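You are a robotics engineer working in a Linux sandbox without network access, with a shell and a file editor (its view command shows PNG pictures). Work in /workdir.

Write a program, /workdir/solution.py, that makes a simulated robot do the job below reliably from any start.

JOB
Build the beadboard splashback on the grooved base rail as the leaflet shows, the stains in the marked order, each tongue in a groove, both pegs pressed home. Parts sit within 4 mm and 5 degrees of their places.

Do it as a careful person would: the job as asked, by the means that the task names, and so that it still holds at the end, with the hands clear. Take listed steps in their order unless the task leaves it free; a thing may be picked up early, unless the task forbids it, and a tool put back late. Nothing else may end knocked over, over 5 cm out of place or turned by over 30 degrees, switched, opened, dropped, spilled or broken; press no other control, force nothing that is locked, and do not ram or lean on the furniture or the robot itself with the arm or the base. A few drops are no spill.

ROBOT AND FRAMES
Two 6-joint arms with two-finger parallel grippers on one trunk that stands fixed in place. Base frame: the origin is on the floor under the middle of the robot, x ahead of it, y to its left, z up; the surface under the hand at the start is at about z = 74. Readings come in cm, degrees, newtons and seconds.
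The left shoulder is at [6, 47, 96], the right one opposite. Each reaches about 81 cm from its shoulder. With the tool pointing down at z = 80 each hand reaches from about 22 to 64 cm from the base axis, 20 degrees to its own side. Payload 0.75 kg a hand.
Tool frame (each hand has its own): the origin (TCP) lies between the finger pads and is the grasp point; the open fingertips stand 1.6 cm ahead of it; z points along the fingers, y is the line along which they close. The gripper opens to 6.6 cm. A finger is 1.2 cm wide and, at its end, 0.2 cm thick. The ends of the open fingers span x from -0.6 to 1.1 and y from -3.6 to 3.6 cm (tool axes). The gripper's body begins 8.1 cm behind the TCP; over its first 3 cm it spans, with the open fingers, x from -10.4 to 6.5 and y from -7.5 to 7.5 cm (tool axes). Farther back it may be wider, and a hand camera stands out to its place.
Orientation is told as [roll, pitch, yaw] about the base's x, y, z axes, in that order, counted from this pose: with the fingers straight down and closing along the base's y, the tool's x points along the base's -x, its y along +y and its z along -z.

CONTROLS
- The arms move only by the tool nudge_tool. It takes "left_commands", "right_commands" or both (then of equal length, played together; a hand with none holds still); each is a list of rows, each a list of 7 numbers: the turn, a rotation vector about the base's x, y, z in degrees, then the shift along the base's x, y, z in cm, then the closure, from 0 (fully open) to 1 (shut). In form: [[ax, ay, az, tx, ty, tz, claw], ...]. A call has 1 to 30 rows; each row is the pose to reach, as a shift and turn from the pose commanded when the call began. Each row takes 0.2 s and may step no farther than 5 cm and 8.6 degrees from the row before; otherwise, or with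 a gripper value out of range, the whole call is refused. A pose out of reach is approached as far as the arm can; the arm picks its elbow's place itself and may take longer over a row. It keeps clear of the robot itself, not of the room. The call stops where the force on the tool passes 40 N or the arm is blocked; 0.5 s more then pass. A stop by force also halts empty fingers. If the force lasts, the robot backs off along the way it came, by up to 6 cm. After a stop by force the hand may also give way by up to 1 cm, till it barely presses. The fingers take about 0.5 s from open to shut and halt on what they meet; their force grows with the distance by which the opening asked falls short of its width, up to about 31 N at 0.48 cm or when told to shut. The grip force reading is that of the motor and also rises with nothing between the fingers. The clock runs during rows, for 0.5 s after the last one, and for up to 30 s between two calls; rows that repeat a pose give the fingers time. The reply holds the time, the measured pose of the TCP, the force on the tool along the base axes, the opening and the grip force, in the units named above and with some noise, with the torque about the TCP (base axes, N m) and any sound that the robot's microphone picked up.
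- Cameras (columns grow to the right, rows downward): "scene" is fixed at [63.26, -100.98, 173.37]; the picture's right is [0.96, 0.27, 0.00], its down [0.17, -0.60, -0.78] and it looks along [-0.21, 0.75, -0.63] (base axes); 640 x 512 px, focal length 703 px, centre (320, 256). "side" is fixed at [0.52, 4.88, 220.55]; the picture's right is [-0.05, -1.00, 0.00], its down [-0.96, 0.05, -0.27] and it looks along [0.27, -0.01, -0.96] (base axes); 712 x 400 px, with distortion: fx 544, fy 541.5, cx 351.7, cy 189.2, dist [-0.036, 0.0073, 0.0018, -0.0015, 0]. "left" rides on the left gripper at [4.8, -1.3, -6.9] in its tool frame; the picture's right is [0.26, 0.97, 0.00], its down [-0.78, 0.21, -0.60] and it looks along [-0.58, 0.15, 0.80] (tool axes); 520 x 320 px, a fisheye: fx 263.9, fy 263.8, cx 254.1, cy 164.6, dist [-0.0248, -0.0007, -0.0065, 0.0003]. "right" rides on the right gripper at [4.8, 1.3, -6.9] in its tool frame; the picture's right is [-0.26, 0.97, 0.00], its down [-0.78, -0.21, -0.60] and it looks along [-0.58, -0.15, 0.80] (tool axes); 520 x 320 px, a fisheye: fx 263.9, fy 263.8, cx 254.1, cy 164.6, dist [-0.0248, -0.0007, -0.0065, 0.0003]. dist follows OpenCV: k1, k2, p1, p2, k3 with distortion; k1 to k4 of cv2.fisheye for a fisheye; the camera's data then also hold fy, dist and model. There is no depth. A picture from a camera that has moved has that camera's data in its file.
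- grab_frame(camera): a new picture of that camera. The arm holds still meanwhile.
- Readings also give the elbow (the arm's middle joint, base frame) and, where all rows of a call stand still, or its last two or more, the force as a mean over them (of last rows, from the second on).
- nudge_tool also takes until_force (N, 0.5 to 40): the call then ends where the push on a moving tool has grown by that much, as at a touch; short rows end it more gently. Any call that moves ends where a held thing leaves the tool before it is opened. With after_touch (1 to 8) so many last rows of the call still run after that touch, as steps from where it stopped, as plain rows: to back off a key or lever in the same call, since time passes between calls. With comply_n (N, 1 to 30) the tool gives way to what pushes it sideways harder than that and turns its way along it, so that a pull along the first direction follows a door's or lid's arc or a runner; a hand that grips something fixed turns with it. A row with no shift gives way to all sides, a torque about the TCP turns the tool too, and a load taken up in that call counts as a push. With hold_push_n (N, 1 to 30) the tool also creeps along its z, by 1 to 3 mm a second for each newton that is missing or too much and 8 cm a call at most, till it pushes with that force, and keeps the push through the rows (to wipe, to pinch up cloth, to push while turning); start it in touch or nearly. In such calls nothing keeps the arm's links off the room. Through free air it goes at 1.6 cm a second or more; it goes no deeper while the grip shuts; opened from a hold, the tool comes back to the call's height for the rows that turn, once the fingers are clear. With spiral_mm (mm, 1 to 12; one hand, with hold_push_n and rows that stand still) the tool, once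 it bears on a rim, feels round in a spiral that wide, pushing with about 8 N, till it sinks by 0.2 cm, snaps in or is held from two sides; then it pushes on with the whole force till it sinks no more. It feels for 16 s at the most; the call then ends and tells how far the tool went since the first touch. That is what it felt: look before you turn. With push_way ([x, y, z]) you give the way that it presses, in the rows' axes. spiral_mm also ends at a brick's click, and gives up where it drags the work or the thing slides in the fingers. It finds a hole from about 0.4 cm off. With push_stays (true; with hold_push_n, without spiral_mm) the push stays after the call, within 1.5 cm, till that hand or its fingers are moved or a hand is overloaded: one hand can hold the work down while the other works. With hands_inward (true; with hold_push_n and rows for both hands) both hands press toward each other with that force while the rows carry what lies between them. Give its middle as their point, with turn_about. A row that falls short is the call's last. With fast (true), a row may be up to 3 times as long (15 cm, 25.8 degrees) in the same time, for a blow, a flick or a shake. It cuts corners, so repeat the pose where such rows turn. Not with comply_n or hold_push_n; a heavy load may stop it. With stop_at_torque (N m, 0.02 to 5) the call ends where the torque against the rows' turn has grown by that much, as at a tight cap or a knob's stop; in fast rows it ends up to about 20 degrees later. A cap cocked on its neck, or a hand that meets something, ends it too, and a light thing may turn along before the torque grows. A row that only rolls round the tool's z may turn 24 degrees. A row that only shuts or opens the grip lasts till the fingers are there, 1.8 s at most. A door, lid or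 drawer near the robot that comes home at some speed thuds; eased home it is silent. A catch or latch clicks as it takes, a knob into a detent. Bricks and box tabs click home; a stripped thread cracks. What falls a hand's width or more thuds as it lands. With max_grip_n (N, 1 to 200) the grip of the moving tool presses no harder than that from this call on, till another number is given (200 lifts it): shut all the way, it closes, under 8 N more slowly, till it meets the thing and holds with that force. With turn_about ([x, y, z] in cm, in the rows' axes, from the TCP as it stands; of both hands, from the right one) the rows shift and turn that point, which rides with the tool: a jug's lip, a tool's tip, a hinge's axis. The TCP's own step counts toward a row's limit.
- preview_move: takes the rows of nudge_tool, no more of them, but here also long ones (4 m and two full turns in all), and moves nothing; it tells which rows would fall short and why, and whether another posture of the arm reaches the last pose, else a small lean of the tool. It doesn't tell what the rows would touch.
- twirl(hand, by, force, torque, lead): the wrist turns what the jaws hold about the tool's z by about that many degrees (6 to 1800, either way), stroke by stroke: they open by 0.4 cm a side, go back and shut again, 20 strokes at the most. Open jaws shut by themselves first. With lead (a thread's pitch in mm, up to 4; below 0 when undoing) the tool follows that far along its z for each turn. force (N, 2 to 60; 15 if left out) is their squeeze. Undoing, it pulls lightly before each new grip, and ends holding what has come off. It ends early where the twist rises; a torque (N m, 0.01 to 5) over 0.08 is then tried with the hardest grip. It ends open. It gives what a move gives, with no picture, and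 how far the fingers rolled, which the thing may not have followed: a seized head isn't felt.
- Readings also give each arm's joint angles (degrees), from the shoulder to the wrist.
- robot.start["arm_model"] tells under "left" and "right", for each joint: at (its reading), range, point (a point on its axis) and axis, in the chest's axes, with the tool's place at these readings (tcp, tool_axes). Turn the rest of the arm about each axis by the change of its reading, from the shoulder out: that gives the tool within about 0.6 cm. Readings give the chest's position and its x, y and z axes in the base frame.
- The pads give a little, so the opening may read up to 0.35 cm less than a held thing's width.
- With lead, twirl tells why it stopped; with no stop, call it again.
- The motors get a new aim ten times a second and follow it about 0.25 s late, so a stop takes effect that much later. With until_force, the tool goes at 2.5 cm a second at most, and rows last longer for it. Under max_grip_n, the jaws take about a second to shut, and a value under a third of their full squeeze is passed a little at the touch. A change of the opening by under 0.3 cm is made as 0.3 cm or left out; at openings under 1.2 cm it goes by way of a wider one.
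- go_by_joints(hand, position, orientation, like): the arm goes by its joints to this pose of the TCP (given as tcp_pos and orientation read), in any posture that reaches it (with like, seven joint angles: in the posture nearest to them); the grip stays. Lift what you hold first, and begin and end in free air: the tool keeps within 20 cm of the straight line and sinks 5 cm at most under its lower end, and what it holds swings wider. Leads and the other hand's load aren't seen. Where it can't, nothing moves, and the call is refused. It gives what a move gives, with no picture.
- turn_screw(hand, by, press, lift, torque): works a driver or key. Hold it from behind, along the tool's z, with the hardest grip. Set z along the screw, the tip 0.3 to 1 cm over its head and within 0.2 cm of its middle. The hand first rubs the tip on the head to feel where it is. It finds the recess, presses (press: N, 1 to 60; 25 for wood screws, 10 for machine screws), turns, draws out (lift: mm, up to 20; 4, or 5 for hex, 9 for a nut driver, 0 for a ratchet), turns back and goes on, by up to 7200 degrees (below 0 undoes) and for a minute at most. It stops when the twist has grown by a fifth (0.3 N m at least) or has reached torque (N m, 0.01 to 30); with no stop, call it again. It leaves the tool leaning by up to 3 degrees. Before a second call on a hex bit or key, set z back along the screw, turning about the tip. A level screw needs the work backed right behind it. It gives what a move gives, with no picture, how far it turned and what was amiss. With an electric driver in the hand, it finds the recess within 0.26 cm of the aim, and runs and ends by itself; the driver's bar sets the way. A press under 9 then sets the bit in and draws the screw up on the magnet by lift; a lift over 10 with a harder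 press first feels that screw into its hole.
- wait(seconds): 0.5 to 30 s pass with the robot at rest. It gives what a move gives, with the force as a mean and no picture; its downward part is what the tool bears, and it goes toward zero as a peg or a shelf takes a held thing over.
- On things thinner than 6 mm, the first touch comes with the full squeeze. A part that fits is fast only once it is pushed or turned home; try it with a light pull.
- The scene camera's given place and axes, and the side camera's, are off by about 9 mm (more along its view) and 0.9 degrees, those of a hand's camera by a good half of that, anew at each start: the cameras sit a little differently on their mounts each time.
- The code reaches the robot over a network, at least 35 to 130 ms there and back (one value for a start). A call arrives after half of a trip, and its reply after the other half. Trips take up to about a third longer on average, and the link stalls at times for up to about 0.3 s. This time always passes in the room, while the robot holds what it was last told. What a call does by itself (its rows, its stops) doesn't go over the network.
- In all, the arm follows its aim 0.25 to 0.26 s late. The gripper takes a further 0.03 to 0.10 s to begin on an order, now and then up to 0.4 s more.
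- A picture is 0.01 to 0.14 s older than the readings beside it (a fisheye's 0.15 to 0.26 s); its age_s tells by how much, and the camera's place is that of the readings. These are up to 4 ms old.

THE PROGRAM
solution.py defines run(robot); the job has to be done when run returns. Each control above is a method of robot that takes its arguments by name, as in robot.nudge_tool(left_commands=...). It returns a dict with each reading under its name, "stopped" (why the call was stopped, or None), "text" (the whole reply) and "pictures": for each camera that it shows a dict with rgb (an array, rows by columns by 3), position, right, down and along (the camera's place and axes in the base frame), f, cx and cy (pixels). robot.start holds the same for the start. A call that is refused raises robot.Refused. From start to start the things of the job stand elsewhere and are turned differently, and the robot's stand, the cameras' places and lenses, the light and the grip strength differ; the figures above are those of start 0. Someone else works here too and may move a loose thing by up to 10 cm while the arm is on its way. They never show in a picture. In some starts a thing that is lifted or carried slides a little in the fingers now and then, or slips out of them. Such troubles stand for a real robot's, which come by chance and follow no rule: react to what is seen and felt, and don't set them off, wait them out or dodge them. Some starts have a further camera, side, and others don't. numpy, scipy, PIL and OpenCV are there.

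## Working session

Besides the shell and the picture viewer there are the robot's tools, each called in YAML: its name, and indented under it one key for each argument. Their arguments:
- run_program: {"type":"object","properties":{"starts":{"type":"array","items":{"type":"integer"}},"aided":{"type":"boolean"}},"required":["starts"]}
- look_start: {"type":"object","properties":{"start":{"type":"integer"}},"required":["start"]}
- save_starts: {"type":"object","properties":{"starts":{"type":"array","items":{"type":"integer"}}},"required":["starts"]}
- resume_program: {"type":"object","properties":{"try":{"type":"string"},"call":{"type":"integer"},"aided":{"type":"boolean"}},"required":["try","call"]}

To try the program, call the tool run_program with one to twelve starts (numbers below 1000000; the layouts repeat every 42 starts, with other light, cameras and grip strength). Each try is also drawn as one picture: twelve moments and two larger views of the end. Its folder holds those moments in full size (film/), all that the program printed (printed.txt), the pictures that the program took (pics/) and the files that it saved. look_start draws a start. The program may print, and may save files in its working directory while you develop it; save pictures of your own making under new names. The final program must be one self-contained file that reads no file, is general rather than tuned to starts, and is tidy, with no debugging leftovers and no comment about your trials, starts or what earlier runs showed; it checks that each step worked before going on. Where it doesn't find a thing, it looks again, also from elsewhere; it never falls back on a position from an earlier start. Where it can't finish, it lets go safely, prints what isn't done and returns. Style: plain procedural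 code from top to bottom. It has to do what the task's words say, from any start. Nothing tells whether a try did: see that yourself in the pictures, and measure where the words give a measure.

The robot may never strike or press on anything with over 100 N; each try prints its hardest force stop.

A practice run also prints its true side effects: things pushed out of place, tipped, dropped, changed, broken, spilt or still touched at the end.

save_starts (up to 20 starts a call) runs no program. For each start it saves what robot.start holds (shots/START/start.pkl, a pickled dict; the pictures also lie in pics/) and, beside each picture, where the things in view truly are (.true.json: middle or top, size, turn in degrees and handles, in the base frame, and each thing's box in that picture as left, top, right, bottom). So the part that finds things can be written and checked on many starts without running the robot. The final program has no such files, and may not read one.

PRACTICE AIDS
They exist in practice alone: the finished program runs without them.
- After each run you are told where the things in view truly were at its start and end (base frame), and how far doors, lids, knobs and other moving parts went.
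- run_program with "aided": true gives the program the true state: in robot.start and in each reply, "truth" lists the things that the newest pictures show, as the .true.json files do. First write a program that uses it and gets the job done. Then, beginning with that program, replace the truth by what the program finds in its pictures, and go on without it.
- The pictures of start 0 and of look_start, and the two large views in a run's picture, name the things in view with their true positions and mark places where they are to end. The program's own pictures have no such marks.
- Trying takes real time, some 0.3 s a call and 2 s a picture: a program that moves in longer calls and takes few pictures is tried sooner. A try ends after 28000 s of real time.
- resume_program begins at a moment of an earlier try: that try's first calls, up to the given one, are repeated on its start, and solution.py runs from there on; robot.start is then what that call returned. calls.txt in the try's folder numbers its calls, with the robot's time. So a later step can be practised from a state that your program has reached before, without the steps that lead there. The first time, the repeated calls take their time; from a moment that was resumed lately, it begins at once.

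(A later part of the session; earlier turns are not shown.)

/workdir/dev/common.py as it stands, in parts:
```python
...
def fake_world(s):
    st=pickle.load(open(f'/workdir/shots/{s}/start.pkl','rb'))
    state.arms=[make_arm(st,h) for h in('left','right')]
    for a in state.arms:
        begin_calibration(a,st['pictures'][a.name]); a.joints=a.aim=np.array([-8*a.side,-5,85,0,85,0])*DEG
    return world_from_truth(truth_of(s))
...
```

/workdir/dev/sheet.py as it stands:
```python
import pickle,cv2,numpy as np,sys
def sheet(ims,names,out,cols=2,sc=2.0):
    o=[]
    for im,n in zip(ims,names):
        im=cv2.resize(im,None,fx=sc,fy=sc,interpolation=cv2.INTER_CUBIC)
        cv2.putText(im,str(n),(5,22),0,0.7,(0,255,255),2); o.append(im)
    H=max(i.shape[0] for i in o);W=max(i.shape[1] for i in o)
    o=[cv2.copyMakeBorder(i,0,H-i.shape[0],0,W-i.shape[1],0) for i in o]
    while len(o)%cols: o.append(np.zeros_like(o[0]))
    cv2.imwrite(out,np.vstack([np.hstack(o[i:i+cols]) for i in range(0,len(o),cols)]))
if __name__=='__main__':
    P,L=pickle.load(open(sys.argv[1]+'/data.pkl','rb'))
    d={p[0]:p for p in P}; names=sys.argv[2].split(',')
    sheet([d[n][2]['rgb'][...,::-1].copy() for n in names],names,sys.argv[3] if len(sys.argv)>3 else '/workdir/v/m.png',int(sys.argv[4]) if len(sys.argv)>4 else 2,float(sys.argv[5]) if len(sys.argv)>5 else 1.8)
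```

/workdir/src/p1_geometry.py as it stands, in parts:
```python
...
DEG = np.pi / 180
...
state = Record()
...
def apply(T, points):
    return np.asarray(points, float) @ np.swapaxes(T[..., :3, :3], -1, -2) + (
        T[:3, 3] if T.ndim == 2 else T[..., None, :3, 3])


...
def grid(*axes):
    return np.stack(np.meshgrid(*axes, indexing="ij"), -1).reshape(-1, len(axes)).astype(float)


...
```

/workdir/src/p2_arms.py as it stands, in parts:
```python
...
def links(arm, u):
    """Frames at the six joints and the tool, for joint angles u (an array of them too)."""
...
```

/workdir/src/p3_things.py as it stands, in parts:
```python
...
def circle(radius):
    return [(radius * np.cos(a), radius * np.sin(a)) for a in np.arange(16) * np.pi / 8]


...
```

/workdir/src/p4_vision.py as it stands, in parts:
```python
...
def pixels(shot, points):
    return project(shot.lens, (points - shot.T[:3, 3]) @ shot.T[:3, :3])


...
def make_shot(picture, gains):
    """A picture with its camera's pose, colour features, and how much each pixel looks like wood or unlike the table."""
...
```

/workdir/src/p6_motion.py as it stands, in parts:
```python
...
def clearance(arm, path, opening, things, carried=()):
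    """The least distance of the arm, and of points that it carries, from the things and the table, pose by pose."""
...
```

run_program:
  starts: [0,2,6,8,15,20,25,30,41,43,52,59]
  aided: true

```text
start 0: the program crashed; ended at 23 s after 12 calls; force stops 0; side effects: none; picture: runs/020_start0/film.png
truly, at the start (base frame, cm): bare pine board middle [46.6, 33.1, 82.5], turned -90.0 degrees; honey pine board middle [29.8, -35.5, 82.5], turned -90.0 degrees; bare pine board middle [52.2, -35.5, 82.5], turned -90.0 degrees; honey pine board middle [29.8, 35.5, 82.5], turned -90.0 degrees; walnut pine board middle [41.0, 35.5, 82.5], turned -90.0 degrees; walnut pine board middle [46.6, -37.9, 82.5], turned -90.0 degrees; honey pine board middle [35.4, -37.9, 82.5], turned -90.0 degrees; bare pine board middle [35.4, 33.1, 82.5], turned -90.0 degrees; honey pine board middle [52.2, 35.5, 82.5], turned -90.0 degrees; bare pine board middle [41.0, -35.5, 82.5], turned -90.0 degrees; tongued post middle [29.9, 18.7, 75.3], turned 170.0 degrees; grooved post middle [29.2, -17.0, 75.3], turned -4.0 degrees; cap rail middle [37.5, -1.0, 75.1], turned -90.0 degrees; locking peg middle [45.2, 6.7, 74.8], turned -68.0 degrees; locking peg middle [43.6, -13.2, 74.8], turned 171.0 degrees; leaflet middle [74.0, -3.1, 87.3], turned -110.0 degrees
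truly, at the end (base frame, cm): bare pine board middle [46.6, 33.1, 82.5], turned -90.0 degrees; honey pine board middle [29.8, -35.5, 82.5], turned -90.0 degrees; bare pine board middle [52.2, -35.5, 82.5], turned -90.0 degrees; honey pine board middle [29.8, 35.5, 82.5], turned -90.0 degrees; walnut pine board middle [41.0, 35.5, 82.5], turned -90.0 degrees; walnut pine board middle [46.6, -37.9, 82.5], turned -90.0 degrees; honey pine board middle [35.4, -37.9, 82.5], turned -90.0 degrees; bare pine board middle [35.4, 33.1, 82.5], turned -90.0 degrees; honey pine board middle [52.2, 35.5, 82.5], turned -90.0 degrees; bare pine board middle [41.0, -35.5, 82.5], turned -90.0 degrees; tongued post middle [29.9, 18.7, 75.3], turned 170.0 degrees; grooved post middle [29.2, -17.0, 75.3], turned -4.0 degrees; cap rail middle [37.5, -1.0, 75.1], turned -90.0 degrees; locking peg middle [45.2, 6.7, 74.8], turned -68.0 degrees; locking peg middle [43.6, -13.2, 74.8], turned 171.0 degrees
[23s c12] TEXT t: 23.0 / left_tcp_pos: [28.49, 10.77, 87.24] / left_orientation: [24.9, 54.4, -136.0] / left_contact_force: [0.9, -1.7, 3.2] / left_moment: [-0.02, 0.15, -0.1] / left_width: 6.6 / left_grip_force: 0.1 / left_joint angles: [81.5, 29.4, 0.0, 106.2, -63.0, 71.6, -30.5] / left_elbow: [9.0, 27.3, 119.19] / left hand out of reach, approached as far as the arm can: row 10 (row 10: the arm would meet the robot's body; sho
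Traceback (most recent call last):
  File "solution.py", line 2021, in run
    shots=survey()
  File "solution.py", line 947, in survey
    own = [first] + look_over_half(arm)
                    ~~~~~~~~~~~~~~^^^^^
  File "solution.py", line 935, in look_over_half
    return [look_at(arm, in_panel(-arm.side * x, y)[:3, 3], np.multiply(toward, (-arm.side, 1, 1)), 32) for x, y, toward in views]
            ~~~~~~~^^^^^^^^^^^^^^^^^^^^^^^^^^^^^^^^^^^^^^^^^^^^^^^^^^^^^^^^^^^^^^^^^^^^^^^^^^^^^^^^^^^^
  File "solution.py", line 919, in look_at
    travel(arm, viewpoint(arm, target, state.fixture.T[:3, :3] @ toward, distance, subject))
    ~~~~~~^^^^^^^^^^^^^^^^^^^^^^^^^^^^^^^^^^^^^^^^^^^^^^^^^^^^^^^^^^^^^^^^^^^^^^^^^^^^^^^^^^
  File "solution.py", line 824, in travel
    glide([arm], [path[1:]])
    ~~~~~^^^^^^^^^^^^^^^^^^^
  File "solution.py", line 804, in glide
    reply = send(arms, [np.stack([np.interp(marks, progress, u) for u in path.T], 1) for path in paths], touching)
  File "solution.py", line 784, in send
    raise Setback("the arm did not get where it was sent")
<run_path>.Setback: the arm did not get where it was sent

start 2: the program ran to its end; ended at 92 s after 37 calls; force stops 0; side effects: none; picture: runs/020_start2/film.png
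truly, at the start (base frame, cm): bare pine board middle [56.6, 23.1, 82.5], turned -90.0 degrees; honey pine board middle [39.8, -45.5, 82.5], turned -90.0 degrees; bare pine board middle [62.2, -45.5, 82.5], turned -90.0 degrees; honey pine board middle [39.8, 25.5, 82.5], turned -90.0 degrees; walnut pine board middle [51.0, 25.5, 82.5], turned -90.0 degrees; walnut pine board middle [56.6, -47.9, 82.5], turned -90.0 degrees; honey pine board middle [45.4, -47.9, 82.5], turned -90.0 degrees; bare pine board middle [45.4, 23.1, 82.5], turned -90.0 degrees; honey pine board middle [62.2, 25.5, 82.5], turned -90.0 degrees; bare pine board middle [51.0, -45.5, 82.5], turned -90.0 degrees; tongued post middle [37.7, 8.5, 75.3], turned 167.0 degrees; grooved post middle [42.8, -29.7, 75.3], turned -1.0 degrees; cap rail middle [49.5, -8.5, 75.1], turned -92.0 degrees; locking peg middle [64.2, -15.7, 74.8], turned -143.0 degrees; locking peg middle [55.6, -16.2, 74.8], turned -18.0 degrees
truly, at the end (base frame, cm): bare pine board middle [56.6, 23.1, 82.5], turned -90.0 degrees; honey pine board middle [39.8, -45.5, 82.5], turned -90.0 degrees; bare pine board middle [62.2, -45.5, 82.5], turned -90.0 degrees; honey pine board middle [39.8, 25.5, 82.5], turned -90.0 degrees; walnut pine board middle [51.0, 25.5, 82.5], turned -90.0 degrees; walnut pine board middle [56.6, -47.9, 82.5], turned -90.0 degrees; honey pine board middle [45.4, -47.9, 82.5], turned -90.0 degrees; bare pine board middle [45.4, 23.1, 82.5], turned -90.0 degrees; honey pine board middle [62.2, 25.5, 82.5], turned -90.0 degrees; bare pine board middle [51.0, -45.5, 82.5], turned -90.0 degrees; tongued post middle [37.7, 8.5, 75.3], turned 167.0 degrees; grooved post middle [42.8, -29.7, 75.3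], turned -1.0 degrees; cap rail middle [49.5, -8.5, 75.1], turned -92.0 degrees; locking peg middle [64.2, -15.7, 74.8], turned -143.0 degrees; locking peg middle [55.6, -16.2, 74.8], turned -18.0 degrees
[72s c31] TEXT t: 71.5 / left_tcp_pos: [31.97, 9.2, 81.08] / left_orientation: [37.8, 39.5, -114.2] / left_contact_force: [1.2, -2.6, 2.5] / left_moment: [0.12, 0.05, 0.09] / left_width: 6.61 / left_grip_force: 0.1 / left_joint angles: [75.7, 38.7, 0.0, 99.7, -62.4, 63.5, -11.4] / left_elbow: [11.8, 24.29, 115.72] / left hand out of reach, approached as far as the arm can: row 24 (row 24: the arm would meet the robot's body; shor
[72s c31] the arm did not get where it was sent
[92s c37] [0.72 0.36] [np.float64(0.94), np.float64(0.96), np.float64(0.95), np.float64(0.98), np.float64(0.9), np.float64(0.89), np.float64(0.92), np.float64(0.92), np.float64(0.97), np.float64(0.94), np.float64(0.95), np.float64(0.91), np.float64(0.95), np.float64(0.36), np.float64(1.0), np.float64(0.85), np.float64(0.98)]

start 6: the program crashed; ended at 22 s after 12 calls; force stops 0; side effects: none; picture: runs/020_start6/film.png
truly, at the start (base frame, cm): bare pine board middle [46.6, 33.1, 82.5], turned -90.0 degrees; honey pine board middle [29.8, -35.5, 82.5], turned -90.0 degrees; bare pine board middle [52.2, -35.5, 82.5], turned -90.0 degrees; honey pine board middle [29.8, 35.5, 82.5], turned -90.0 degrees; walnut pine board middle [41.0, 35.5, 82.5], turned -90.0 degrees; walnut pine board middle [46.6, -37.9, 82.5], turned -90.0 degrees; honey pine board middle [35.4, -37.9, 82.5], turned -90.0 degrees; bare pine board middle [35.4, 33.1, 82.5], turned -90.0 degrees; honey pine board middle [52.2, 35.5, 82.5], turned -90.0 degrees; bare pine board middle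 [41.0, -35.5, 82.5], turned -90.0 degrees; tongued post middle [32.9, 12.3, 75.3], turned -153.0 degrees; grooved post middle [31.9, -20.9, 75.3], turned 15.0 degrees; cap rail middle [60.6, 12.7, 75.1], turned 81.0 degrees; locking peg middle [40.5, 24.9, 74.8], turned -129.0 degrees; locking peg middle [61.8, -20.4, 74.8], turned -160.0 degrees
truly, at the end (base frame, cm): bare pine board middle [46.6, 33.1, 82.5], turned -90.0 degrees; honey pine board middle [29.8, -35.5, 82.5], turned -90.0 degrees; bare pine board middle [52.2, -35.5, 82.5], turned -90.0 degrees; honey pine board middle [29.8, 35.5, 82.5], turned -90.0 degrees; walnut pine board middle [41.0, 35.5, 82.5], turned -90.0 degrees; walnut pine board middle [46.6, -37.9, 82.5], turned -90.0 degrees; honey pine board middle [35.4, -37.9, 82.5], turned -90.0 degrees; bare pine board middle [35.4, 33.1, 82.5], turned -90.0 degrees; honey pine board middle [52.2, 35.5, 82.5], turned -90.0 degrees; bare pine board middle [41.0, -35.5, 82.5], turned -90.0 degrees; tongued post middle [32.9, 12.3, 75.3], turned -153.0 degrees; grooved post middle [31.9, -20.9, 75.3], turned 15.0 degrees; cap rail middle [60.6, 12.7, 75.1], turned 81.0 degrees; locking peg middle [40.5, 24.9, 74.8], turned -129.0 degrees; locking peg middle [61.8, -20.4, 74.8], turned -160.0 degrees
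[22s c12] TEXT t: 21.7 / left_tcp_pos: [29.54, 12.05, 87.48] / left_orientation: [31.7, 53.9, -125.3] / left_contact_force: [0.6, -0.8, 2.8] / left_moment: [-0.02, 0.14, -0.03] / left_width: 6.6 / left_grip_force: 0.1 / left_joint angles: [80.0, 29.5, 0.0, 106.8, -63.6, 73.4, -24.8] / left_elbow: [9.41, 27.29, 119.23] / left hand out of reach, approached as far as the arm can: row 12 (row 12: the arm would meet the robot's body; 
Traceback (most recent call last):
  File "solution.py", line 2021, in run
    shots=survey()
  File "solution.py", line 947, in survey
    own = [first] + look_over_half(arm)
                    ~~~~~~~~~~~~~~^^^^^
  File "solution.py", line 935, in look_over_half
    return [look_at(arm, in_panel(-arm.side * x, y)[:3, 3], np.multiply(toward, (-arm.side, 1, 1)), 32) for x, y, toward in views]
            ~~~~~~~^^^^^^^^^^^^^^^^^^^^^^^^^^^^^^^^^^^^^^^^^^^^^^^^^^^^^^^^^^^^^^^^^^^^^^^^^^^^^^^^^^^^
  File "solution.py", line 919, in look_at
    travel(arm, viewpoint(arm, target, state.fixture.T[:3, :3] @ toward, distance, subject))
    ~~~~~~^^^^^^^^^^^^^^^^^^^^^^^^^^^^^^^^^^^^^^^^^^^^^^^^^^^^^^^^^^^^^^^^^^^^^^^^^^^^^^^^^^
  File "solution.py", line 824, in travel
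    glide([arm], [path[1:]])
    ~~~~~^^^^^^^^^^^^^^^^^^^
  File "solution.py", line 804, in glide
    reply = send(arms, [np.stack([np.interp(marks, progress, u) for u in path.T], 1) for path in paths], touching)
  File "solution.py", line 784, in send
    raise Setback("the arm did not get where it was sent")
<run_path>.Setback: the arm did not get where it was sent

start 8: the program ran to its end; ended at 85 s after 36 calls; force stops 0; side effects: none; picture: runs/020_start8/film.png
truly, at the start (base frame, cm): bare pine board middle [51.6, 38.1, 82.5], turned -90.0 degrees; honey pine board middle [34.8, -30.5, 82.5], turned -90.0 degrees; bare pine board middle [57.2, -30.5, 82.5], turned -90.0 degrees; honey pine board middle [34.8, 40.5, 82.5], turned -90.0 degrees; walnut pine board middle [46.0, 40.5, 82.5], turned -90.0 degrees; walnut pine board middle [51.6, -32.9, 82.5], turned -90.0 degrees; honey pine board middle [40.4, -32.9, 82.5], turned -90.0 degrees; bare pine board middle [40.4, 38.1, 82.5], turned -90.0 degrees; honey pine board middle [57.2, 40.5, 82.5], turned -90.0 degrees; bare pine board middle [46.0, -30.5, 82.5], turned -90.0 degrees; tongued post middle [31.2, 20.1, 75.3], turned -173.0 degrees; grooved post middle [34.2, -11.2, 75.3], turned 9.0 degrees; cap rail middle [43.1, 2.7, 75.1], turned -86.0 degrees; locking peg middle [67.5, 8.7, 74.8], turned 178.0 degrees; locking peg middle [58.2, 0.9, 74.8], turned 124.0 degrees
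truly, at the end (base frame, cm): bare pine board middle [51.6, 38.1, 82.5], turned -90.0 degrees; honey pine board middle [34.8, -30.5, 82.5], turned -90.0 degrees; bare pine board middle [57.2, -30.5, 82.5], turned -90.0 degrees; honey pine board middle [34.8, 40.5, 82.5], turned -90.0 degrees; walnut pine board middle [46.0, 40.5, 82.5], turned -90.0 degrees; walnut pine board middle [51.6, -32.9, 82.5], turned -90.0 degrees; honey pine board middle [40.4, -32.9, 82.5], turned -90.0 degrees; bare pine board middle [40.4, 38.1, 82.5], turned -90.0 degrees; honey pine board middle [57.2, 40.5, 82.5], turned -90.0 degrees; bare pine board middle [46.0, -30.5, 82.5], turned -90.0 degrees; tongued post middle [31.2, 20.1, 75.3], turned -173.0 degrees; grooved post middle [34.2, -11.2, 75.3], turned 9.0 degrees; cap rail middle [43.1, 2.7, 75.1], turned -86.0 degrees; locking peg middle [67.5, 8.7, 74.8], turned 178.0 degrees; locking peg middle [58.2, 0.9, 74.8], turned 124.0 degrees
[66s c30] TEXT t: 65.7 / left_tcp_pos: [28.06, 19.14, 81.51] / left_orientation: [19.8, 46.3, -104.6] / left_contact_force: [0.9, -2.9, 2.0] / left_moment: [0.08, 0.08, 0.04] / left_width: 6.6 / left_grip_force: 0.1 / left_joint angles: [72.9, 34.2, 0.0, 105.7, -41.7, 76.2, -16.4] / left_elbow: [12.38, 26.2, 117.49] / left hand out of reach, approached as far as the arm can: row 18 (row 18: the arm would meet the robot's body; sh
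[66s c30] the arm did not get where it was sent
[85s c36] [0.53 0.67] [np.float64(0.9), np.float64(0.95), np.float64(0.97), np.float64(0.96), np.float64(0.94), np.float64(0.93), np.float64(0.99), np.float64(0.11), np.float64(0.97), np.float64(0.88), np.float64(0.93), np.float64(0.92), np.float64(0.99), np.float64(0.53), 0.0, np.float64(0.92), 0.0]

start 15: the program ran to its end; ended at 80 s after 35 calls; force stops 0; side effects: none; picture: runs/020_start15/film.png
truly, at the start (base frame, cm): bare pine board middle [46.6, 23.1, 82.5], turned -90.0 degrees; honey pine board middle [29.8, -45.5, 82.5], turned -90.0 degrees; bare pine board middle [52.2, -45.5, 82.5], turned -90.0 degrees; honey pine board middle [29.8, 25.5, 82.5], turned -90.0 degrees; walnut pine board middle [41.0, 25.5, 82.5], turned -90.0 degrees; walnut pine board middle [46.6, -47.9, 82.5], turned -90.0 degrees; honey pine board middle [35.4, -47.9, 82.5], turned -90.0 degrees; bare pine board middle [35.4, 23.1, 82.5], turned -90.0 degrees; honey pine board middle [52.2, 25.5, 82.5], turned -90.0 degrees; bare pine board middle [41.0, -45.5, 82.5], turned -90.0 degrees; tongued post middle [38.6, -0.4, 75.3], turned 172.0 degrees; grooved post middle [30.2, -26.3, 75.3], turned 8.0 degrees; cap rail middle [63.6, -25.0, 75.1], turned -85.0 degrees; locking peg middle [37.7, -32.7, 74.8], turned 104.0 degrees; locking peg middle [39.2, -16.1, 74.8], turned -82.0 degrees; leaflet middle [79.1, -15.4, 87.3], turned -90.0 degrees
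truly, at the end (base frame, cm): bare pine board middle [46.6, 23.1, 82.5], turned -90.0 degrees; honey pine board middle [29.8, -45.5, 82.5], turned -90.0 degrees; bare pine board middle [52.2, -45.5, 82.5], turned -90.0 degrees; honey pine board middle [29.8, 25.5, 82.5], turned -90.0 degrees; walnut pine board middle [41.0, 25.5, 82.5], turned -90.0 degrees; walnut pine board middle [46.6, -47.9, 82.5], turned -90.0 degrees; honey pine board middle [35.4, -47.9, 82.5], turned -90.0 degrees; bare pine board middle [35.4, 23.1, 82.5], turned -90.0 degrees; honey pine board middle [52.2, 25.5, 82.5], turned -90.0 degrees; bare pine board middle [41.0, -45.5, 82.5], turned -90.0 degrees; tongued post middle [38.6, -0.4, 75.3], turned 172.0 degrees; grooved post middle [30.2, -26.3, 75.3], turned 8.0 degrees; cap rail middle [63.6, -25.0, 75.1], turned -85.0 degrees; locking peg middle [37.7, -32.7, 74.8], turned 104.0 degrees; locking peg middle [39.2, -16.1, 74.8], turned -82.0 degrees; leaflet middle [79.1, -15.4, 87.3], turned -90.0 degrees
[70s c32] TEXT t: 70.4 / left_tcp_pos: [41.36, 35.69, 114.76] / left_orientation: [0.0, -18.7, -17.9] / left_contact_force: [1.9, -1.2, -0.5] / left_moment: [-0.03, -0.01, 0.07] / left_width: 6.6 / left_grip_force: 0.0 / left_joint angles: [17.7, -8.2, 0.0, 84.4, 0.1, 85.2, -0.3] / left_elbow: [7.49, 46.49, 126.49] / right_tcp_pos: [25.79, -23.62, 82.76] / right_orientation: [-39.2, 7.8, 77.5] / right_contact_force: [2.2, 5.4, -4.3] / 
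[70s c32] the arm did not get where it was sent
[79s c35] [0.56 0.59] [np.float64(0.95), np.float64(0.84), np.float64(0.99), np.float64(0.97), np.float64(0.96), np.float64(0.91), np.float64(0.99), np.float64(0.89), np.float64(0.9), np.float64(0.74), np.float64(0.96), np.float64(0.94), np.float64(0.98), np.float64(0.89), np.float64(0.98), np.float64(0.59), np.float64(1.0)]

start 20: the program ran to its end; ended at 95 s after 39 calls; force stops 0; side effects: none; picture: runs/020_start20/film.png
truly, at the start (base frame, cm): bare pine board middle [56.6, 43.1, 82.5], turned -90.0 degrees; honey pine board middle [39.8, -25.5, 82.5], turned -90.0 degrees; bare pine board middle [62.2, -25.5, 82.5], turned -90.0 degrees; honey pine board middle [39.8, 45.5, 82.5], turned -90.0 degrees; walnut pine board middle [51.0, 45.5, 82.5], turned -90.0 degrees; walnut pine board middle [56.6, -27.9, 82.5], turned -90.0 degrees; honey pine board middle [45.4, -27.9, 82.5], turned -90.0 degrees; bare pine board middle [45.4, 43.1, 82.5], turned -90.0 degrees; honey pine board middle [62.2, 45.5, 82.5], turned -90.0 degrees; bare pine board middle [51.0, -25.5, 82.5], turned -90.0 degrees; tongued post middle [38.4, 23.6, 75.3], turned -179.0 degrees; grooved post middle [37.7, -8.1, 75.3], turned -9.0 degrees; cap rail middle [45.1, 9.8, 75.1], turned 90.0 degrees; locking peg middle [33.9, 37.0, 74.8], turned 145.0 degrees; locking peg middle [51.3, 25.7, 74.8], turned 154.0 degrees
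truly, at the end (base frame, cm): bare pine board middle [56.6, 43.1, 82.5], turned -90.0 degrees; honey pine board middle [39.8, -25.5, 82.5], turned -90.0 degrees; bare pine board middle [62.2, -25.5, 82.5], turned -90.0 degrees; honey pine board middle [39.8, 45.5, 82.5], turned -90.0 degrees; walnut pine board middle [51.0, 45.5, 82.5], turned -90.0 degrees; walnut pine board middle [56.6, -27.9, 82.5], turned -90.0 degrees; honey pine board middle [45.4, -27.9, 82.5], turned -90.0 degrees; bare pine board middle [45.4, 43.1, 82.5], turned -90.0 degrees; honey pine board middle [62.2, 45.5, 82.5], turned -90.0 degrees; bare pine board middle [51.0, -25.5, 82.5], turned -90.0 degrees; tongued post middle [38.4, 23.6, 75.3], turned -179.0 degrees; grooved post middle [35.0, -13.9, 75.3], turned -10.0 degrees; cap rail middle [45.1, 9.8, 75.1], turned 90.0 degrees; locking peg middle [33.9, 37.0, 74.8], turned 145.0 degrees; locking peg middle [51.3, 25.7, 74.8], turned 154.0 degrees; leaflet middle [82.2, 0.5, 87.3], turned -109.0 degrees
[94s c39] [0.76 0.71] [np.float64(0.96), np.float64(0.9), np.float64(0.98), np.float64(0.98), np.float64(0.94), np.float64(0.94), np.float64(0.97), np.float64(0.57), np.float64(0.97), np.float64(0.98), np.float64(0.93), np.float64(0.93), np.float64(0.95), np.float64(0.89), np.float64(1.0), np.float64(0.73), np.float64(0.25), np.float64(0.96)]

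start 25: the program ran to its end; ended at 90 s after 39 calls; force stops 0; side effects: none; picture: runs/020_start25/film.png
truly, at the start (base frame, cm): bare pine board middle [51.6, 23.1, 82.5], turned -90.0 degrees; honey pine board middle [34.8, -45.5, 82.5], turned -90.0 degrees; bare pine board middle [57.2, -45.5, 82.5], turned -90.0 degrees; honey pine board middle [34.8, 25.5, 82.5], turned -90.0 degrees; walnut pine board middle [46.0, 25.5, 82.5], turned -90.0 degrees; walnut pine board middle [51.6, -47.9, 82.5], turned -90.0 degrees; honey pine board middle [40.4, -47.9, 82.5], turned -90.0 degrees; bare pine board middle [40.4, 23.1, 82.5], turned -90.0 degrees; honey pine board middle [57.2, 25.5, 82.5], turned -90.0 degrees; bare pine board middle [46.0, -45.5, 82.5], turned -90.0 degrees; tongued post middle [30.8, 7.1, 75.3], turned 176.0 degrees; grooved post middle [34.1, -27.4, 75.3], turned 3.0 degrees; cap rail middle [42.0, -10.2, 75.1], turned -89.0 degrees; locking peg middle [58.8, -14.5, 74.8], turned 123.0 degrees; locking peg middle [60.7, -2.8, 74.8], turned -170.0 degrees
truly, at the end (base frame, cm): bare pine board middle [51.6, 23.1, 82.5], turned -90.0 degrees; honey pine board middle [34.8, -45.5, 82.5], turned -90.0 degrees; bare pine board middle [57.2, -45.5, 82.5], turned -90.0 degrees; honey pine board middle [34.8, 25.5, 82.5], turned -90.0 degrees; walnut pine board middle [46.0, 25.5, 82.5], turned -90.0 degrees; walnut pine board middle [51.6, -47.9, 82.5], turned -90.0 degrees; honey pine board middle [40.4, -47.9, 82.5], turned -90.0 degrees; bare pine board middle [40.4, 23.1, 82.5], turned -90.0 degrees; honey pine board middle [57.2, 25.5, 82.5], turned -90.0 degrees; bare pine board middle [46.0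, -45.5, 82.5], turned -90.0 degrees; tongued post middle [30.8, 7.1, 75.3], turned 176.0 degrees; grooved post middle [34.1, -27.4, 75.3], turned 3.0 degrees; cap rail middle [42.0, -10.2, 75.1], turned -89.0 degrees; locking peg middle [58.8, -14.5, 74.8], turned 123.0 degrees; locking peg middle [60.7, -2.8, 74.8], turned -170.0 degrees
[90s c39] [0.71 0.66] [np.float64(0.94), np.float64(0.95), np.float64(0.97), np.float64(0.97), np.float64(0.89), np.float64(0.88), np.float64(0.97), np.float64(0.97), np.float64(0.76), np.float64(0.93), np.float64(0.94), np.float64(0.9), np.float64(0.94), np.float64(0.96), 0.0, np.float64(0.48), np.float64(0.81), np.float64(0.73)]

start 30: the program ran to its end; ended at 90 s after 38 calls; force stops 0; side effects: none; picture: runs/020_start30/film.png
truly, at the start (base frame, cm): bare pine board middle [51.6, 28.1, 82.5], turned -90.0 degrees; honey pine board middle [34.8, -40.5, 82.5], turned -90.0 degrees; bare pine board middle [57.2, -40.5, 82.5], turned -90.0 degrees; honey pine board middle [34.8, 30.5, 82.5], turned -90.0 degrees; walnut pine board middle [46.0, 30.5, 82.5], turned -90.0 degrees; walnut pine board middle [51.6, -42.9, 82.5], turned -90.0 degrees; honey pine board middle [40.4, -42.9, 82.5], turned -90.0 degrees; bare pine board middle [40.4, 28.1, 82.5], turned -90.0 degrees; honey pine board middle [57.2, 30.5, 82.5], turned -90.0 degrees; bare pine board middle [46.0, -40.5, 82.5], turned -90.0 degrees; tongued post middle [31.4, 9.9, 75.3], turned -171.0 degrees; grooved post middle [37.2, -20.3, 75.3], turned 27.0 degrees; cap rail middle [65.5, -24.6, 75.1], turned -86.0 degrees; locking peg middle [50.6, 10.4, 74.8], turned 143.0 degrees; locking peg middle [44.9, 14.8, 74.8], turned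 145.0 degrees
truly, at the end (base frame, cm): bare pine board middle [51.6, 28.1, 82.5], turned -90.0 degrees; honey pine board middle [34.8, -40.5, 82.5], turned -90.0 degrees; bare pine board middle [57.2, -40.5, 82.5], turned -90.0 degrees; honey pine board middle [34.8, 30.5, 82.5], turned -90.0 degrees; walnut pine board middle [46.0, 30.5, 82.5], turned -90.0 degrees; walnut pine board middle [51.6, -42.9, 82.5], turned -90.0 degrees; honey pine board middle [40.4, -42.9, 82.5], turned -90.0 degrees; bare pine board middle [40.4, 28.1, 82.5], turned -90.0 degrees; honey pine board middle [57.2, 30.5, 82.5], turned -90.0 degrees; bare pine board middle [46.0, -40.5, 82.5], turned -90.0 degrees; tongued post middle [31.4, 9.9, 75.3], turned -171.0 degrees; grooved post middle [37.2, -20.3, 75.3], turned 27.0 degrees; cap rail middle [65.5, -24.6, 75.1], turned -86.0 degrees; locking peg middle [50.6, 10.4, 74.8], turned 143.0 degrees; locking peg middle [44.9, 14.8, 74.8], turned 145.0 degrees; leaflet middle [81.5, -9.0, 87.3], turned -90.0 degrees
[65s c31] TEXT t: 65.0 / left_tcp_pos: [28.47, 11.54, 85.68] / left_orientation: [-51.7, 37.0, 133.9] / left_contact_force: [1.2, -6.1, -0.9] / left_moment: [0.13, 0.19, 0.09] / left_width: 6.6 / left_grip_force: 0.1 / left_joint angles: [81.7, 33.1, 0.0, 105.0, -62.6, 74.6, -89.1] / left_elbow: [9.09, 25.89, 117.89] / left hand out of reach, approached as far as the arm can: row 20 (row 20: the arm would meet the robot's body; s
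[65s c31] the arm did not get where it was sent
[90s c38] [0.75 0.81] [np.float64(0.91), np.float64(0.97), np.float64(0.97), np.float64(0.82), np.float64(0.9), np.float64(0.89), np.float64(0.97), np.float64(0.82), np.float64(0.98), np.float64(0.91), np.float64(0.92), np.float64(0.97), np.float64(0.99), np.float64(0.55), np.float64(0.96), np.float64(0.77), np.float64(0.98)]

start 41: the program ran to its end; ended at 83 s after 36 calls; force stops 0; side effects: none; picture: runs/020_start41/film.png
truly, at the start (base frame, cm): bare pine board middle [46.6, 43.1, 82.5], turned -90.0 degrees; honey pine board middle [29.8, -25.5, 82.5], turned -90.0 degrees; bare pine board middle [52.2, -25.5, 82.5], turned -90.0 degrees; honey pine board middle [29.8, 45.5, 82.5], turned -90.0 degrees; walnut pine board middle [41.0, 45.5, 82.5], turned -90.0 degrees; walnut pine board middle [46.6, -27.9, 82.5], turned -90.0 degrees; honey pine board middle [35.4, -27.9, 82.5], turned -90.0 degrees; bare pine board middle [35.4, 43.1, 82.5], turned -90.0 degrees; honey pine board middle [52.2, 45.5, 82.5], turned -90.0 degrees; bare pine board middle [41.0, -25.5, 82.5], turned -90.0 degrees; tongued post middle [31.5, 27.9, 75.3], turned -153.0 degrees; grooved post middle [35.4, -8.9, 75.3], turned -12.0 degrees; cap rail middle [61.6, 22.2, 75.1], turned 86.0 degrees; locking peg middle [41.2, 33.8, 74.8], turned 120.0 degrees; locking peg middle [54.6, 17.5, 74.8], turned 17.0 degrees
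truly, at the end (base frame, cm): bare pine board middle [46.6, 43.1, 82.5], turned -90.0 degrees; honey pine board middle [29.8, -25.5, 82.5], turned -90.0 degrees; bare pine board middle [52.2, -25.5, 82.5], turned -90.0 degrees; honey pine board middle [29.8, 45.5, 82.5], turned -90.0 degrees; walnut pine board middle [41.0, 45.5, 82.5], turned -90.0 degrees; walnut pine board middle [46.6, -27.9, 82.5], turned -90.0 degrees; honey pine board middle [35.4, -27.9, 82.5], turned -90.0 degrees; bare pine board middle [35.4, 43.1, 82.5], turned -90.0 degrees; honey pine board middle [52.2, 45.5, 82.5], turned -90.0 degrees; bare pine board middle [41.0, -25.5, 82.5], turned -90.0 degrees; tongued post middle [31.5, 27.9, 75.3], turned -153.0 degrees; grooved post middle [35.4, -8.9, 75.3], turned -12.0 degrees; cap rail middle [61.6, 22.2, 75.1], turned 86.0 degrees; locking peg middle [41.2, 33.8, 74.8], turned 120.0 degrees; locking peg middle [54.6, 17.5, 74.8], turned 17.0 degrees; leaflet middle [80.0, -0.7, 87.3], turned -93.0 degrees
[65s c30] TEXT t: 64.8 / left_tcp_pos: [27.92, 25.38, 82.5] / left_orientation: [29.9, 48.5, -81.9] / left_contact_force: [1.8, -1.5, 3.5] / left_moment: [0.04, 0.23, 0.1] / left_width: 6.6 / left_grip_force: 0.0 / left_joint angles: [68.9, 31.9, 0.0, 112.3, -39.9, 80.7, -3.5] / left_elbow: [13.49, 27.5, 118.31] / left hand out of reach, approached as far as the arm can: row 22 (row 22: the arm would meet the robot's body; short 
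[65s c30] the arm did not get where it was sent
[83s c36] [0.54 0.3 ] [np.float64(0.99), np.float64(0.94), np.float64(0.96), np.float64(0.34), np.float64(0.8), np.float64(0.82), np.float64(0.95), np.float64(0.67), np.float64(0.98), np.float64(0.63), np.float64(0.84), np.float64(0.7), np.float64(0.96), np.float64(0.82), np.float64(1.0), np.float64(0.67), np.float64(1.0)]

start 43: the program ran to its end; ended at 85 s after 37 calls; force stops 0; side effects: none; picture: runs/020_start43/film.png
truly, at the start (base frame, cm): bare pine board middle [51.6, 38.1, 82.5], turned -90.0 degrees; honey pine board middle [34.8, -30.5, 82.5], turned -90.0 degrees; bare pine board middle [57.2, -30.5, 82.5], turned -90.0 degrees; honey pine board middle [34.8, 40.5, 82.5], turned -90.0 degrees; walnut pine board middle [46.0, 40.5, 82.5], turned -90.0 degrees; walnut pine board middle [51.6, -32.9, 82.5], turned -90.0 degrees; honey pine board middle [40.4, -32.9, 82.5], turned -90.0 degrees; bare pine board middle [40.4, 38.1, 82.5], turned -90.0 degrees; honey pine board middle [57.2, 40.5, 82.5], turned -90.0 degrees; bare pine board middle [46.0, -30.5, 82.5], turned -90.0 degrees; tongued post middle [39.2, 7.1, 75.3], turned -177.0 degrees; grooved post middle [33.7, -13.1, 75.3], turned -14.0 degrees; cap rail middle [47.5, 1.6, 75.1], turned -87.0 degrees; locking peg middle [59.0, 0.4, 74.8], turned 84.0 degrees; locking peg middle [36.3, 25.4, 74.8], turned -135.0 degrees
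truly, at the end (base frame, cm): bare pine board middle [51.6, 38.1, 82.5], turned -90.0 degrees; honey pine board middle [34.8, -30.5, 82.5], turned -90.0 degrees; bare pine board middle [57.2, -30.5, 82.5], turned -90.0 degrees; honey pine board middle [34.8, 40.5, 82.5], turned -90.0 degrees; walnut pine board middle [46.0, 40.5, 82.5], turned -90.0 degrees; walnut pine board middle [51.6, -32.9, 82.5], turned -90.0 degrees; honey pine board middle [40.4, -32.9, 82.5], turned -90.0 degrees; bare pine board middle [40.4, 38.1, 82.5], turned -90.0 degrees; honey pine board middle [57.2, 40.5, 82.5], turned -90.0 degrees; bare pine board middle [46.0, -30.5, 82.5], turned -90.0 degrees; tongued post middle [39.2, 7.1, 75.3], turned -177.0 degrees; grooved post middle [33.7, -13.1, 75.3], turned -14.0 degrees; cap rail middle [47.5, 1.6, 75.1], turned -87.0 degrees; locking peg middle [59.0, 0.4, 74.8], turned 84.0 degrees; locking peg middle [36.3, 25.4, 74.8], turned -135.0 degrees; leaflet middle [78.5, -9.7, 87.3], turned -107.0 degrees
[84s c37] [0.67 0.5 ] [np.float64(0.88), np.float64(0.79), np.float64(0.97), np.float64(0.97), np.float64(0.9), np.float64(0.82), np.float64(0.97), np.float64(0.25), np.float64(0.88), np.float64(0.8), np.float64(0.83), np.float64(0.92), np.float64(0.97), np.float64(0.29), np.float64(0.8), np.float64(0.56), np.float64(0.38), 0.0]

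start 52: the program ran to its end; ended at 91 s after 39 calls; force stops 0; side effects: none; picture: runs/020_start52/film.png
truly, at the start (base frame, cm): bare pine board middle [51.6, 23.1, 82.5], turned -90.0 degrees; honey pine board middle [34.8, -45.5, 82.5], turned -90.0 degrees; bare pine board middle [57.2, -45.5, 82.5], turned -90.0 degrees; honey pine board middle [34.8, 25.5, 82.5], turned -90.0 degrees; walnut pine board middle [46.0, 25.5, 82.5], turned -90.0 degrees; walnut pine board middle [51.6, -47.9, 82.5], turned -90.0 degrees; honey pine board middle [40.4, -47.9, 82.5], turned -90.0 degrees; bare pine board middle [40.4, 23.1, 82.5], turned -90.0 degrees; honey pine board middle [57.2, 25.5, 82.5], turned -90.0 degrees; bare pine board middle [46.0, -45.5, 82.5], turned -90.0 degrees; tongued post middle [32.1, 5.0, 75.3], turned 176.0 degrees; grooved post middle [35.0, -25.6, 75.3], turned 5.0 degrees; cap rail middle [44.0, -12.9, 75.1], turned -86.0 degrees; locking peg middle [63.4, -5.3, 74.8], turned -38.0 degrees; locking peg middle [35.8, -40.2, 74.8], turned -171.0 degrees
truly, at the end (base frame, cm): bare pine board middle [51.6, 23.1, 82.5], turned -90.0 degrees; honey pine board middle [34.8, -45.5, 82.5], turned -90.0 degrees; bare pine board middle [57.2, -45.5, 82.5], turned -90.0 degrees; honey pine board middle [34.8, 25.5, 82.5], turned -90.0 degrees; walnut pine board middle [46.0, 25.5, 82.5], turned -90.0 degrees; walnut pine board middle [51.6, -47.9, 82.5], turned -90.0 degrees; honey pine board middle [40.4, -47.9, 82.5], turned -90.0 degrees; bare pine board middle [40.4, 23.1, 82.5], turned -90.0 degrees; honey pine board middle [57.2, 25.5, 82.5], turned -90.0 degrees; bare pine board middle [46.0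, -45.5, 82.5], turned -90.0 degrees; tongued post middle [32.1, 5.0, 75.3], turned 176.0 degrees; grooved post middle [35.0, -25.6, 75.3], turned 5.0 degrees; cap rail middle [44.0, -12.9, 75.1], turned -86.0 degrees; locking peg middle [63.4, -5.3, 74.8], turned -38.0 degrees; locking peg middle [35.8, -40.2, 74.8], turned -171.0 degrees; leaflet middle [81.2, -24.9, 87.3], turned -91.0 degrees
[90s c39] [0.71 0.59] [np.float64(0.93), np.float64(0.96), np.float64(0.97), np.float64(0.95), np.float64(0.87), np.float64(0.89), np.float64(0.97), np.float64(0.96), np.float64(0.87), np.float64(0.91), np.float64(0.88), np.float64(0.95), np.float64(0.99), np.float64(0.39), 0.0, np.float64(0.17), np.float64(0.76), np.float64(0.68)]

start 59: the program ran to its end; ended at 90 s after 39 calls; force stops 0; side effects: none; picture: runs/020_start59/film.png
truly, at the start (base frame, cm): bare pine board middle [51.6, 38.1, 82.5], turned -90.0 degrees; honey pine board middle [34.8, -30.5, 82.5], turned -90.0 degrees; bare pine board middle [57.2, -30.5, 82.5], turned -90.0 degrees; honey pine board middle [34.8, 40.5, 82.5], turned -90.0 degrees; walnut pine board middle [46.0, 40.5, 82.5], turned -90.0 degrees; walnut pine board middle [51.6, -32.9, 82.5], turned -90.0 degrees; honey pine board middle [40.4, -32.9, 82.5], turned -90.0 degrees; bare pine board middle [40.4, 38.1, 82.5], turned -90.0 degrees; honey pine board middle [57.2, 40.5, 82.5], turned -90.0 degrees; bare pine board middle [46.0, -30.5, 82.5], turned -90.0 degrees; tongued post middle [31.5, 19.6, 75.3], turned 177.0 degrees; grooved post middle [33.6, -11.5, 75.3], turned 4.0 degrees; cap rail middle [40.3, 6.0, 75.1], turned -88.0 degrees; locking peg middle [29.3, 34.4, 74.8], turned 165.0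 degrees; leaflet middle [75.7, 12.9, 87.3], turned -78.0 degrees
truly, at the end (base frame, cm): bare pine board middle [51.6, 38.1, 82.5], turned -90.0 degrees; honey pine board middle [34.8, -30.5, 82.5], turned -90.0 degrees; bare pine board middle [57.2, -30.5, 82.5], turned -90.0 degrees; honey pine board middle [34.8, 40.5, 82.5], turned -90.0 degrees; walnut pine board middle [46.0, 40.5, 82.5], turned -90.0 degrees; walnut pine board middle [51.6, -32.9, 82.5], turned -90.0 degrees; honey pine board middle [40.4, -32.9, 82.5], turned -90.0 degrees; bare pine board middle [40.4, 38.1, 82.5], turned -90.0 degrees; honey pine board middle [57.2, 40.5, 82.5], turned -90.0 degrees; bare pine board middle [46.0, -30.5, 82.5], turned -90.0 degrees; tongued post middle [34.0, 21.3, 75.3], turned -179.0 degrees; grooved post middle [33.6, -11.5, 75.3], turned 4.0 degrees; cap rail middle [40.3, 6.0, 75.1], turned -88.0 degrees; locking peg middle [29.3, 34.4, 74.8], turned 165.0 degrees; leaflet middle [75.7, 12.9, 87.3], turned -78.0 degrees
[90s c39] [0.66 0.48] [np.float64(0.95), np.float64(0.74), np.float64(0.99), np.float64(0.39), np.float64(0.84), np.float64(0.93), np.float64(0.98), np.float64(0.93), np.float64(0.96), np.float64(0.91), np.float64(0.9), np.float64(0.97), np.float64(0.99), np.float64(0.45), 0.0, np.float64(0.3), np.float64(0.73), 0.0]
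```

```bash
cd /workdir; cat > dev/t27.py <<'E'
exec(open('/workdir/dev/common.py').read())
fake_world(0); L,R=state.arms
for a,j in [(L,[81.5,29.4,106.2,-63,71.6,-30.5]),(L,[75.7,38.7,99.7,-62.4,63.5,-11.4]),(L,[80,29.5,106.8,-63.6,73.4,-24.8]),(L,[72.9,34.2,105.7,-41.7,76.2,-16.4]),(L,[81.7,33.1,105,-62.6,74.6,-89.1]),(L,[68.9,31.9,112.3,-39.9,80.7,-3.5]),(R,[79.77,37.84,107.99,-89.88,82.89,-65.87])]:
    u=np.array(j)*DEG*(a.signs if a is L else 1); F=links(a,u)
    print('wrist',F[4][:3,3],'tcp',F[6][:3,3],'motor',apply(F[6],[-8.8,0,-10.2]),'rails',apply(F[6],[[0,7,-9.2],[0,-7,-9.2]]).ravel())
# stand's top corners from the scene and side pictures
st=pickle.load(open('shots/0/start.pkl','rb'))
for c in('scene','side'):
    p=st['pictures'][c]; s=make_shot(p,np.ones(3,np.float32)); im=p['rgb'][...,::-1].copy(); im=cv2.resize(im,None,fx=1.4,fy=1.4)
    for z,col in((84,(0,0,255)),(89,(0,255,0))):
        for x in(5,10,15):
            for u in pixels(s,grid([x],np.arange(-70,70,2),[z])): cv2.circle(im,tuple(int(v*1.4) for v in u),1,col,-1)
    cv2.imwrite(f'v/{c}.png',im)
sheet([cv2.imread('v/scene.png'),cv2.imread('v/side.png')],['',''],'v/m.png',1,1)
E
python3 dev/t27.py
```

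```text
wrist [12.05  6.54 97.78] tcp [28.49 10.75 87.26] motor [16.42  5.05 85.47] rails [23.61  2.58 93.81 18.23 15.04 90.4 ]
wrist [16.7   5.01 93.26] tcp [31.98  9.19 81.09] motor [21.4   0.87 81.69] rails [28.87  2.51 90.   21.01 12.03 83.39]
wrist [13.06  6.93 97.49] tcp [29.57 12.08 87.48] motor [18.14  5.23 85.48] rails [25.11  3.84 94.25 18.82 15.58 89.94]
wrist [18.09  7.7  94.52] tcp [28.07 19.15 81.55] motor [21.44  7.42 81.8 ] rails [29.41 10.55 89.16 17.53 17.2  85.89]
wrist [11.98  6.02 95.55] tcp [28.45 11.51 85.69] motor [15.18 13.77 85.42] rails [20.03  3.59 85.84 21.69 14.37 94.62]
wrist [19.84 11.11 93.99] tcp [27.9  25.35 82.53] motor [24.6  12.31 81.79] rails [30.56 17.04 90.12 17.82 20.54 85.5 ]
wrist [13.1  -7.69 91.22] tcp [32.84 -9.88 89.15] motor [ 21.48 -13.25  82.74] rails [ 23.47 -14.85  93.74  24.03  -2.9   86.46]
```

View /workdir/v/m.png

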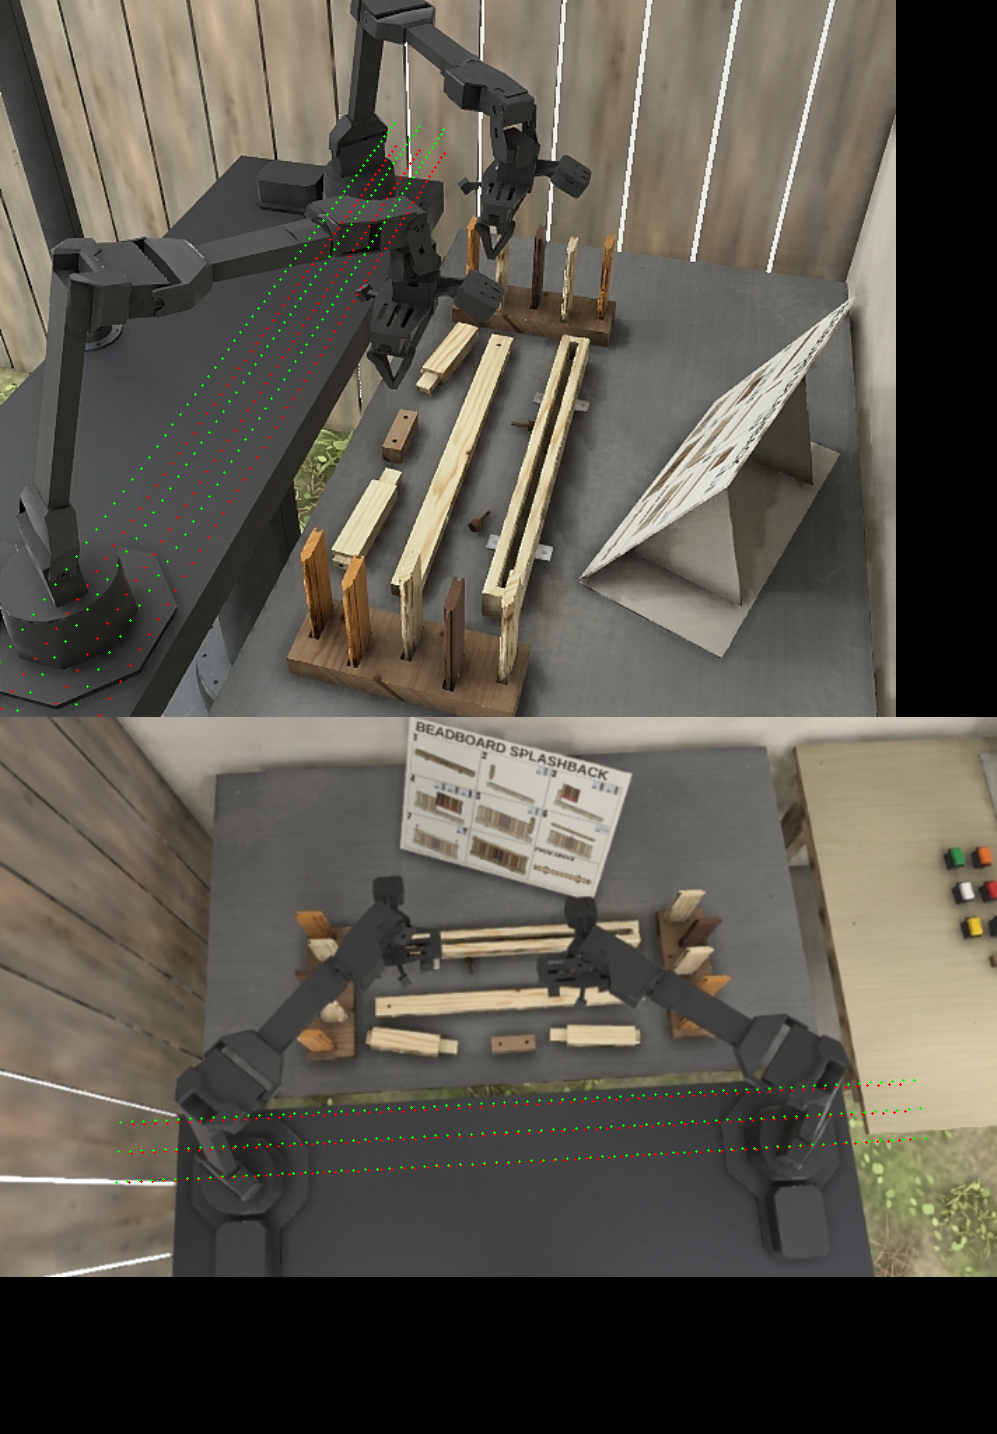

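```bash
cd /workdir; cat > dev/t27.py <<'E'
exec(open('/workdir/dev/common.py').read())
fake_world(0); L,R=state.arms
for x,z in((18,83),(18,84),(18.5,84),(19,84),(19,84.5),(19.5,85)):
  b=[Record(T=np.eye(4),shape=Record(boxes=np.array([[(-40,-58,70),(x,58,z)]])))]; o=[]
  for a,j in [(L,[81.5,29.4,106.2,-63,71.6,-30.5]),(L,[75.7,38.7,99.7,-62.4,63.5,-11.4]),(L,[80,29.5,106.8,-63.6,73.4,-24.8]),(L,[72.9,34.2,105.7,-41.7,76.2,-16.4]),(L,[81.7,33.1,105,-62.6,74.6,-89.1]),(L,[68.9,31.9,112.3,-39.9,80.7,-3.5]),(R,[79.77,37.84,107.99,-89.88,82.89,-65.87])]:
    u=np.array(j)*DEG*(a.signs if a is L else 1); o.append(clearance(a,u[None],6.6,b)[0])
  print(x,z,np.array(o))
E
python3 dev/t27.py; grep -h TEXT runs/020*/printed.txt | grep -o "row [0-9]*: .*" | head -3
```

```text
18 83 [-0.43 -0.12 -0.33 -0.09 -0.79 -0.29  0.18]
18 84 [-1.43 -0.12 -1.19 -1.09 -1.79 -1.11  0.16]
18.5 84 [-1.43 -0.62 -1.44 -1.09 -1.79 -1.4  -0.34]
19 84 [-1.43 -1.12 -1.45 -1.09 -1.79 -1.44 -0.84]
19 84.5 [-1.93 -1.12 -1.95 -1.59 -2.29 -1.94 -0.84]
19.5 85 [-2.43 -1.62 -2.45 -2.09 -2.79 -2.44 -1.34]
row 10: the arm would meet the robot's body; sho
row 24: the arm would meet the robot's body; shor
row 20: the arm would meet the robot's body; s
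```

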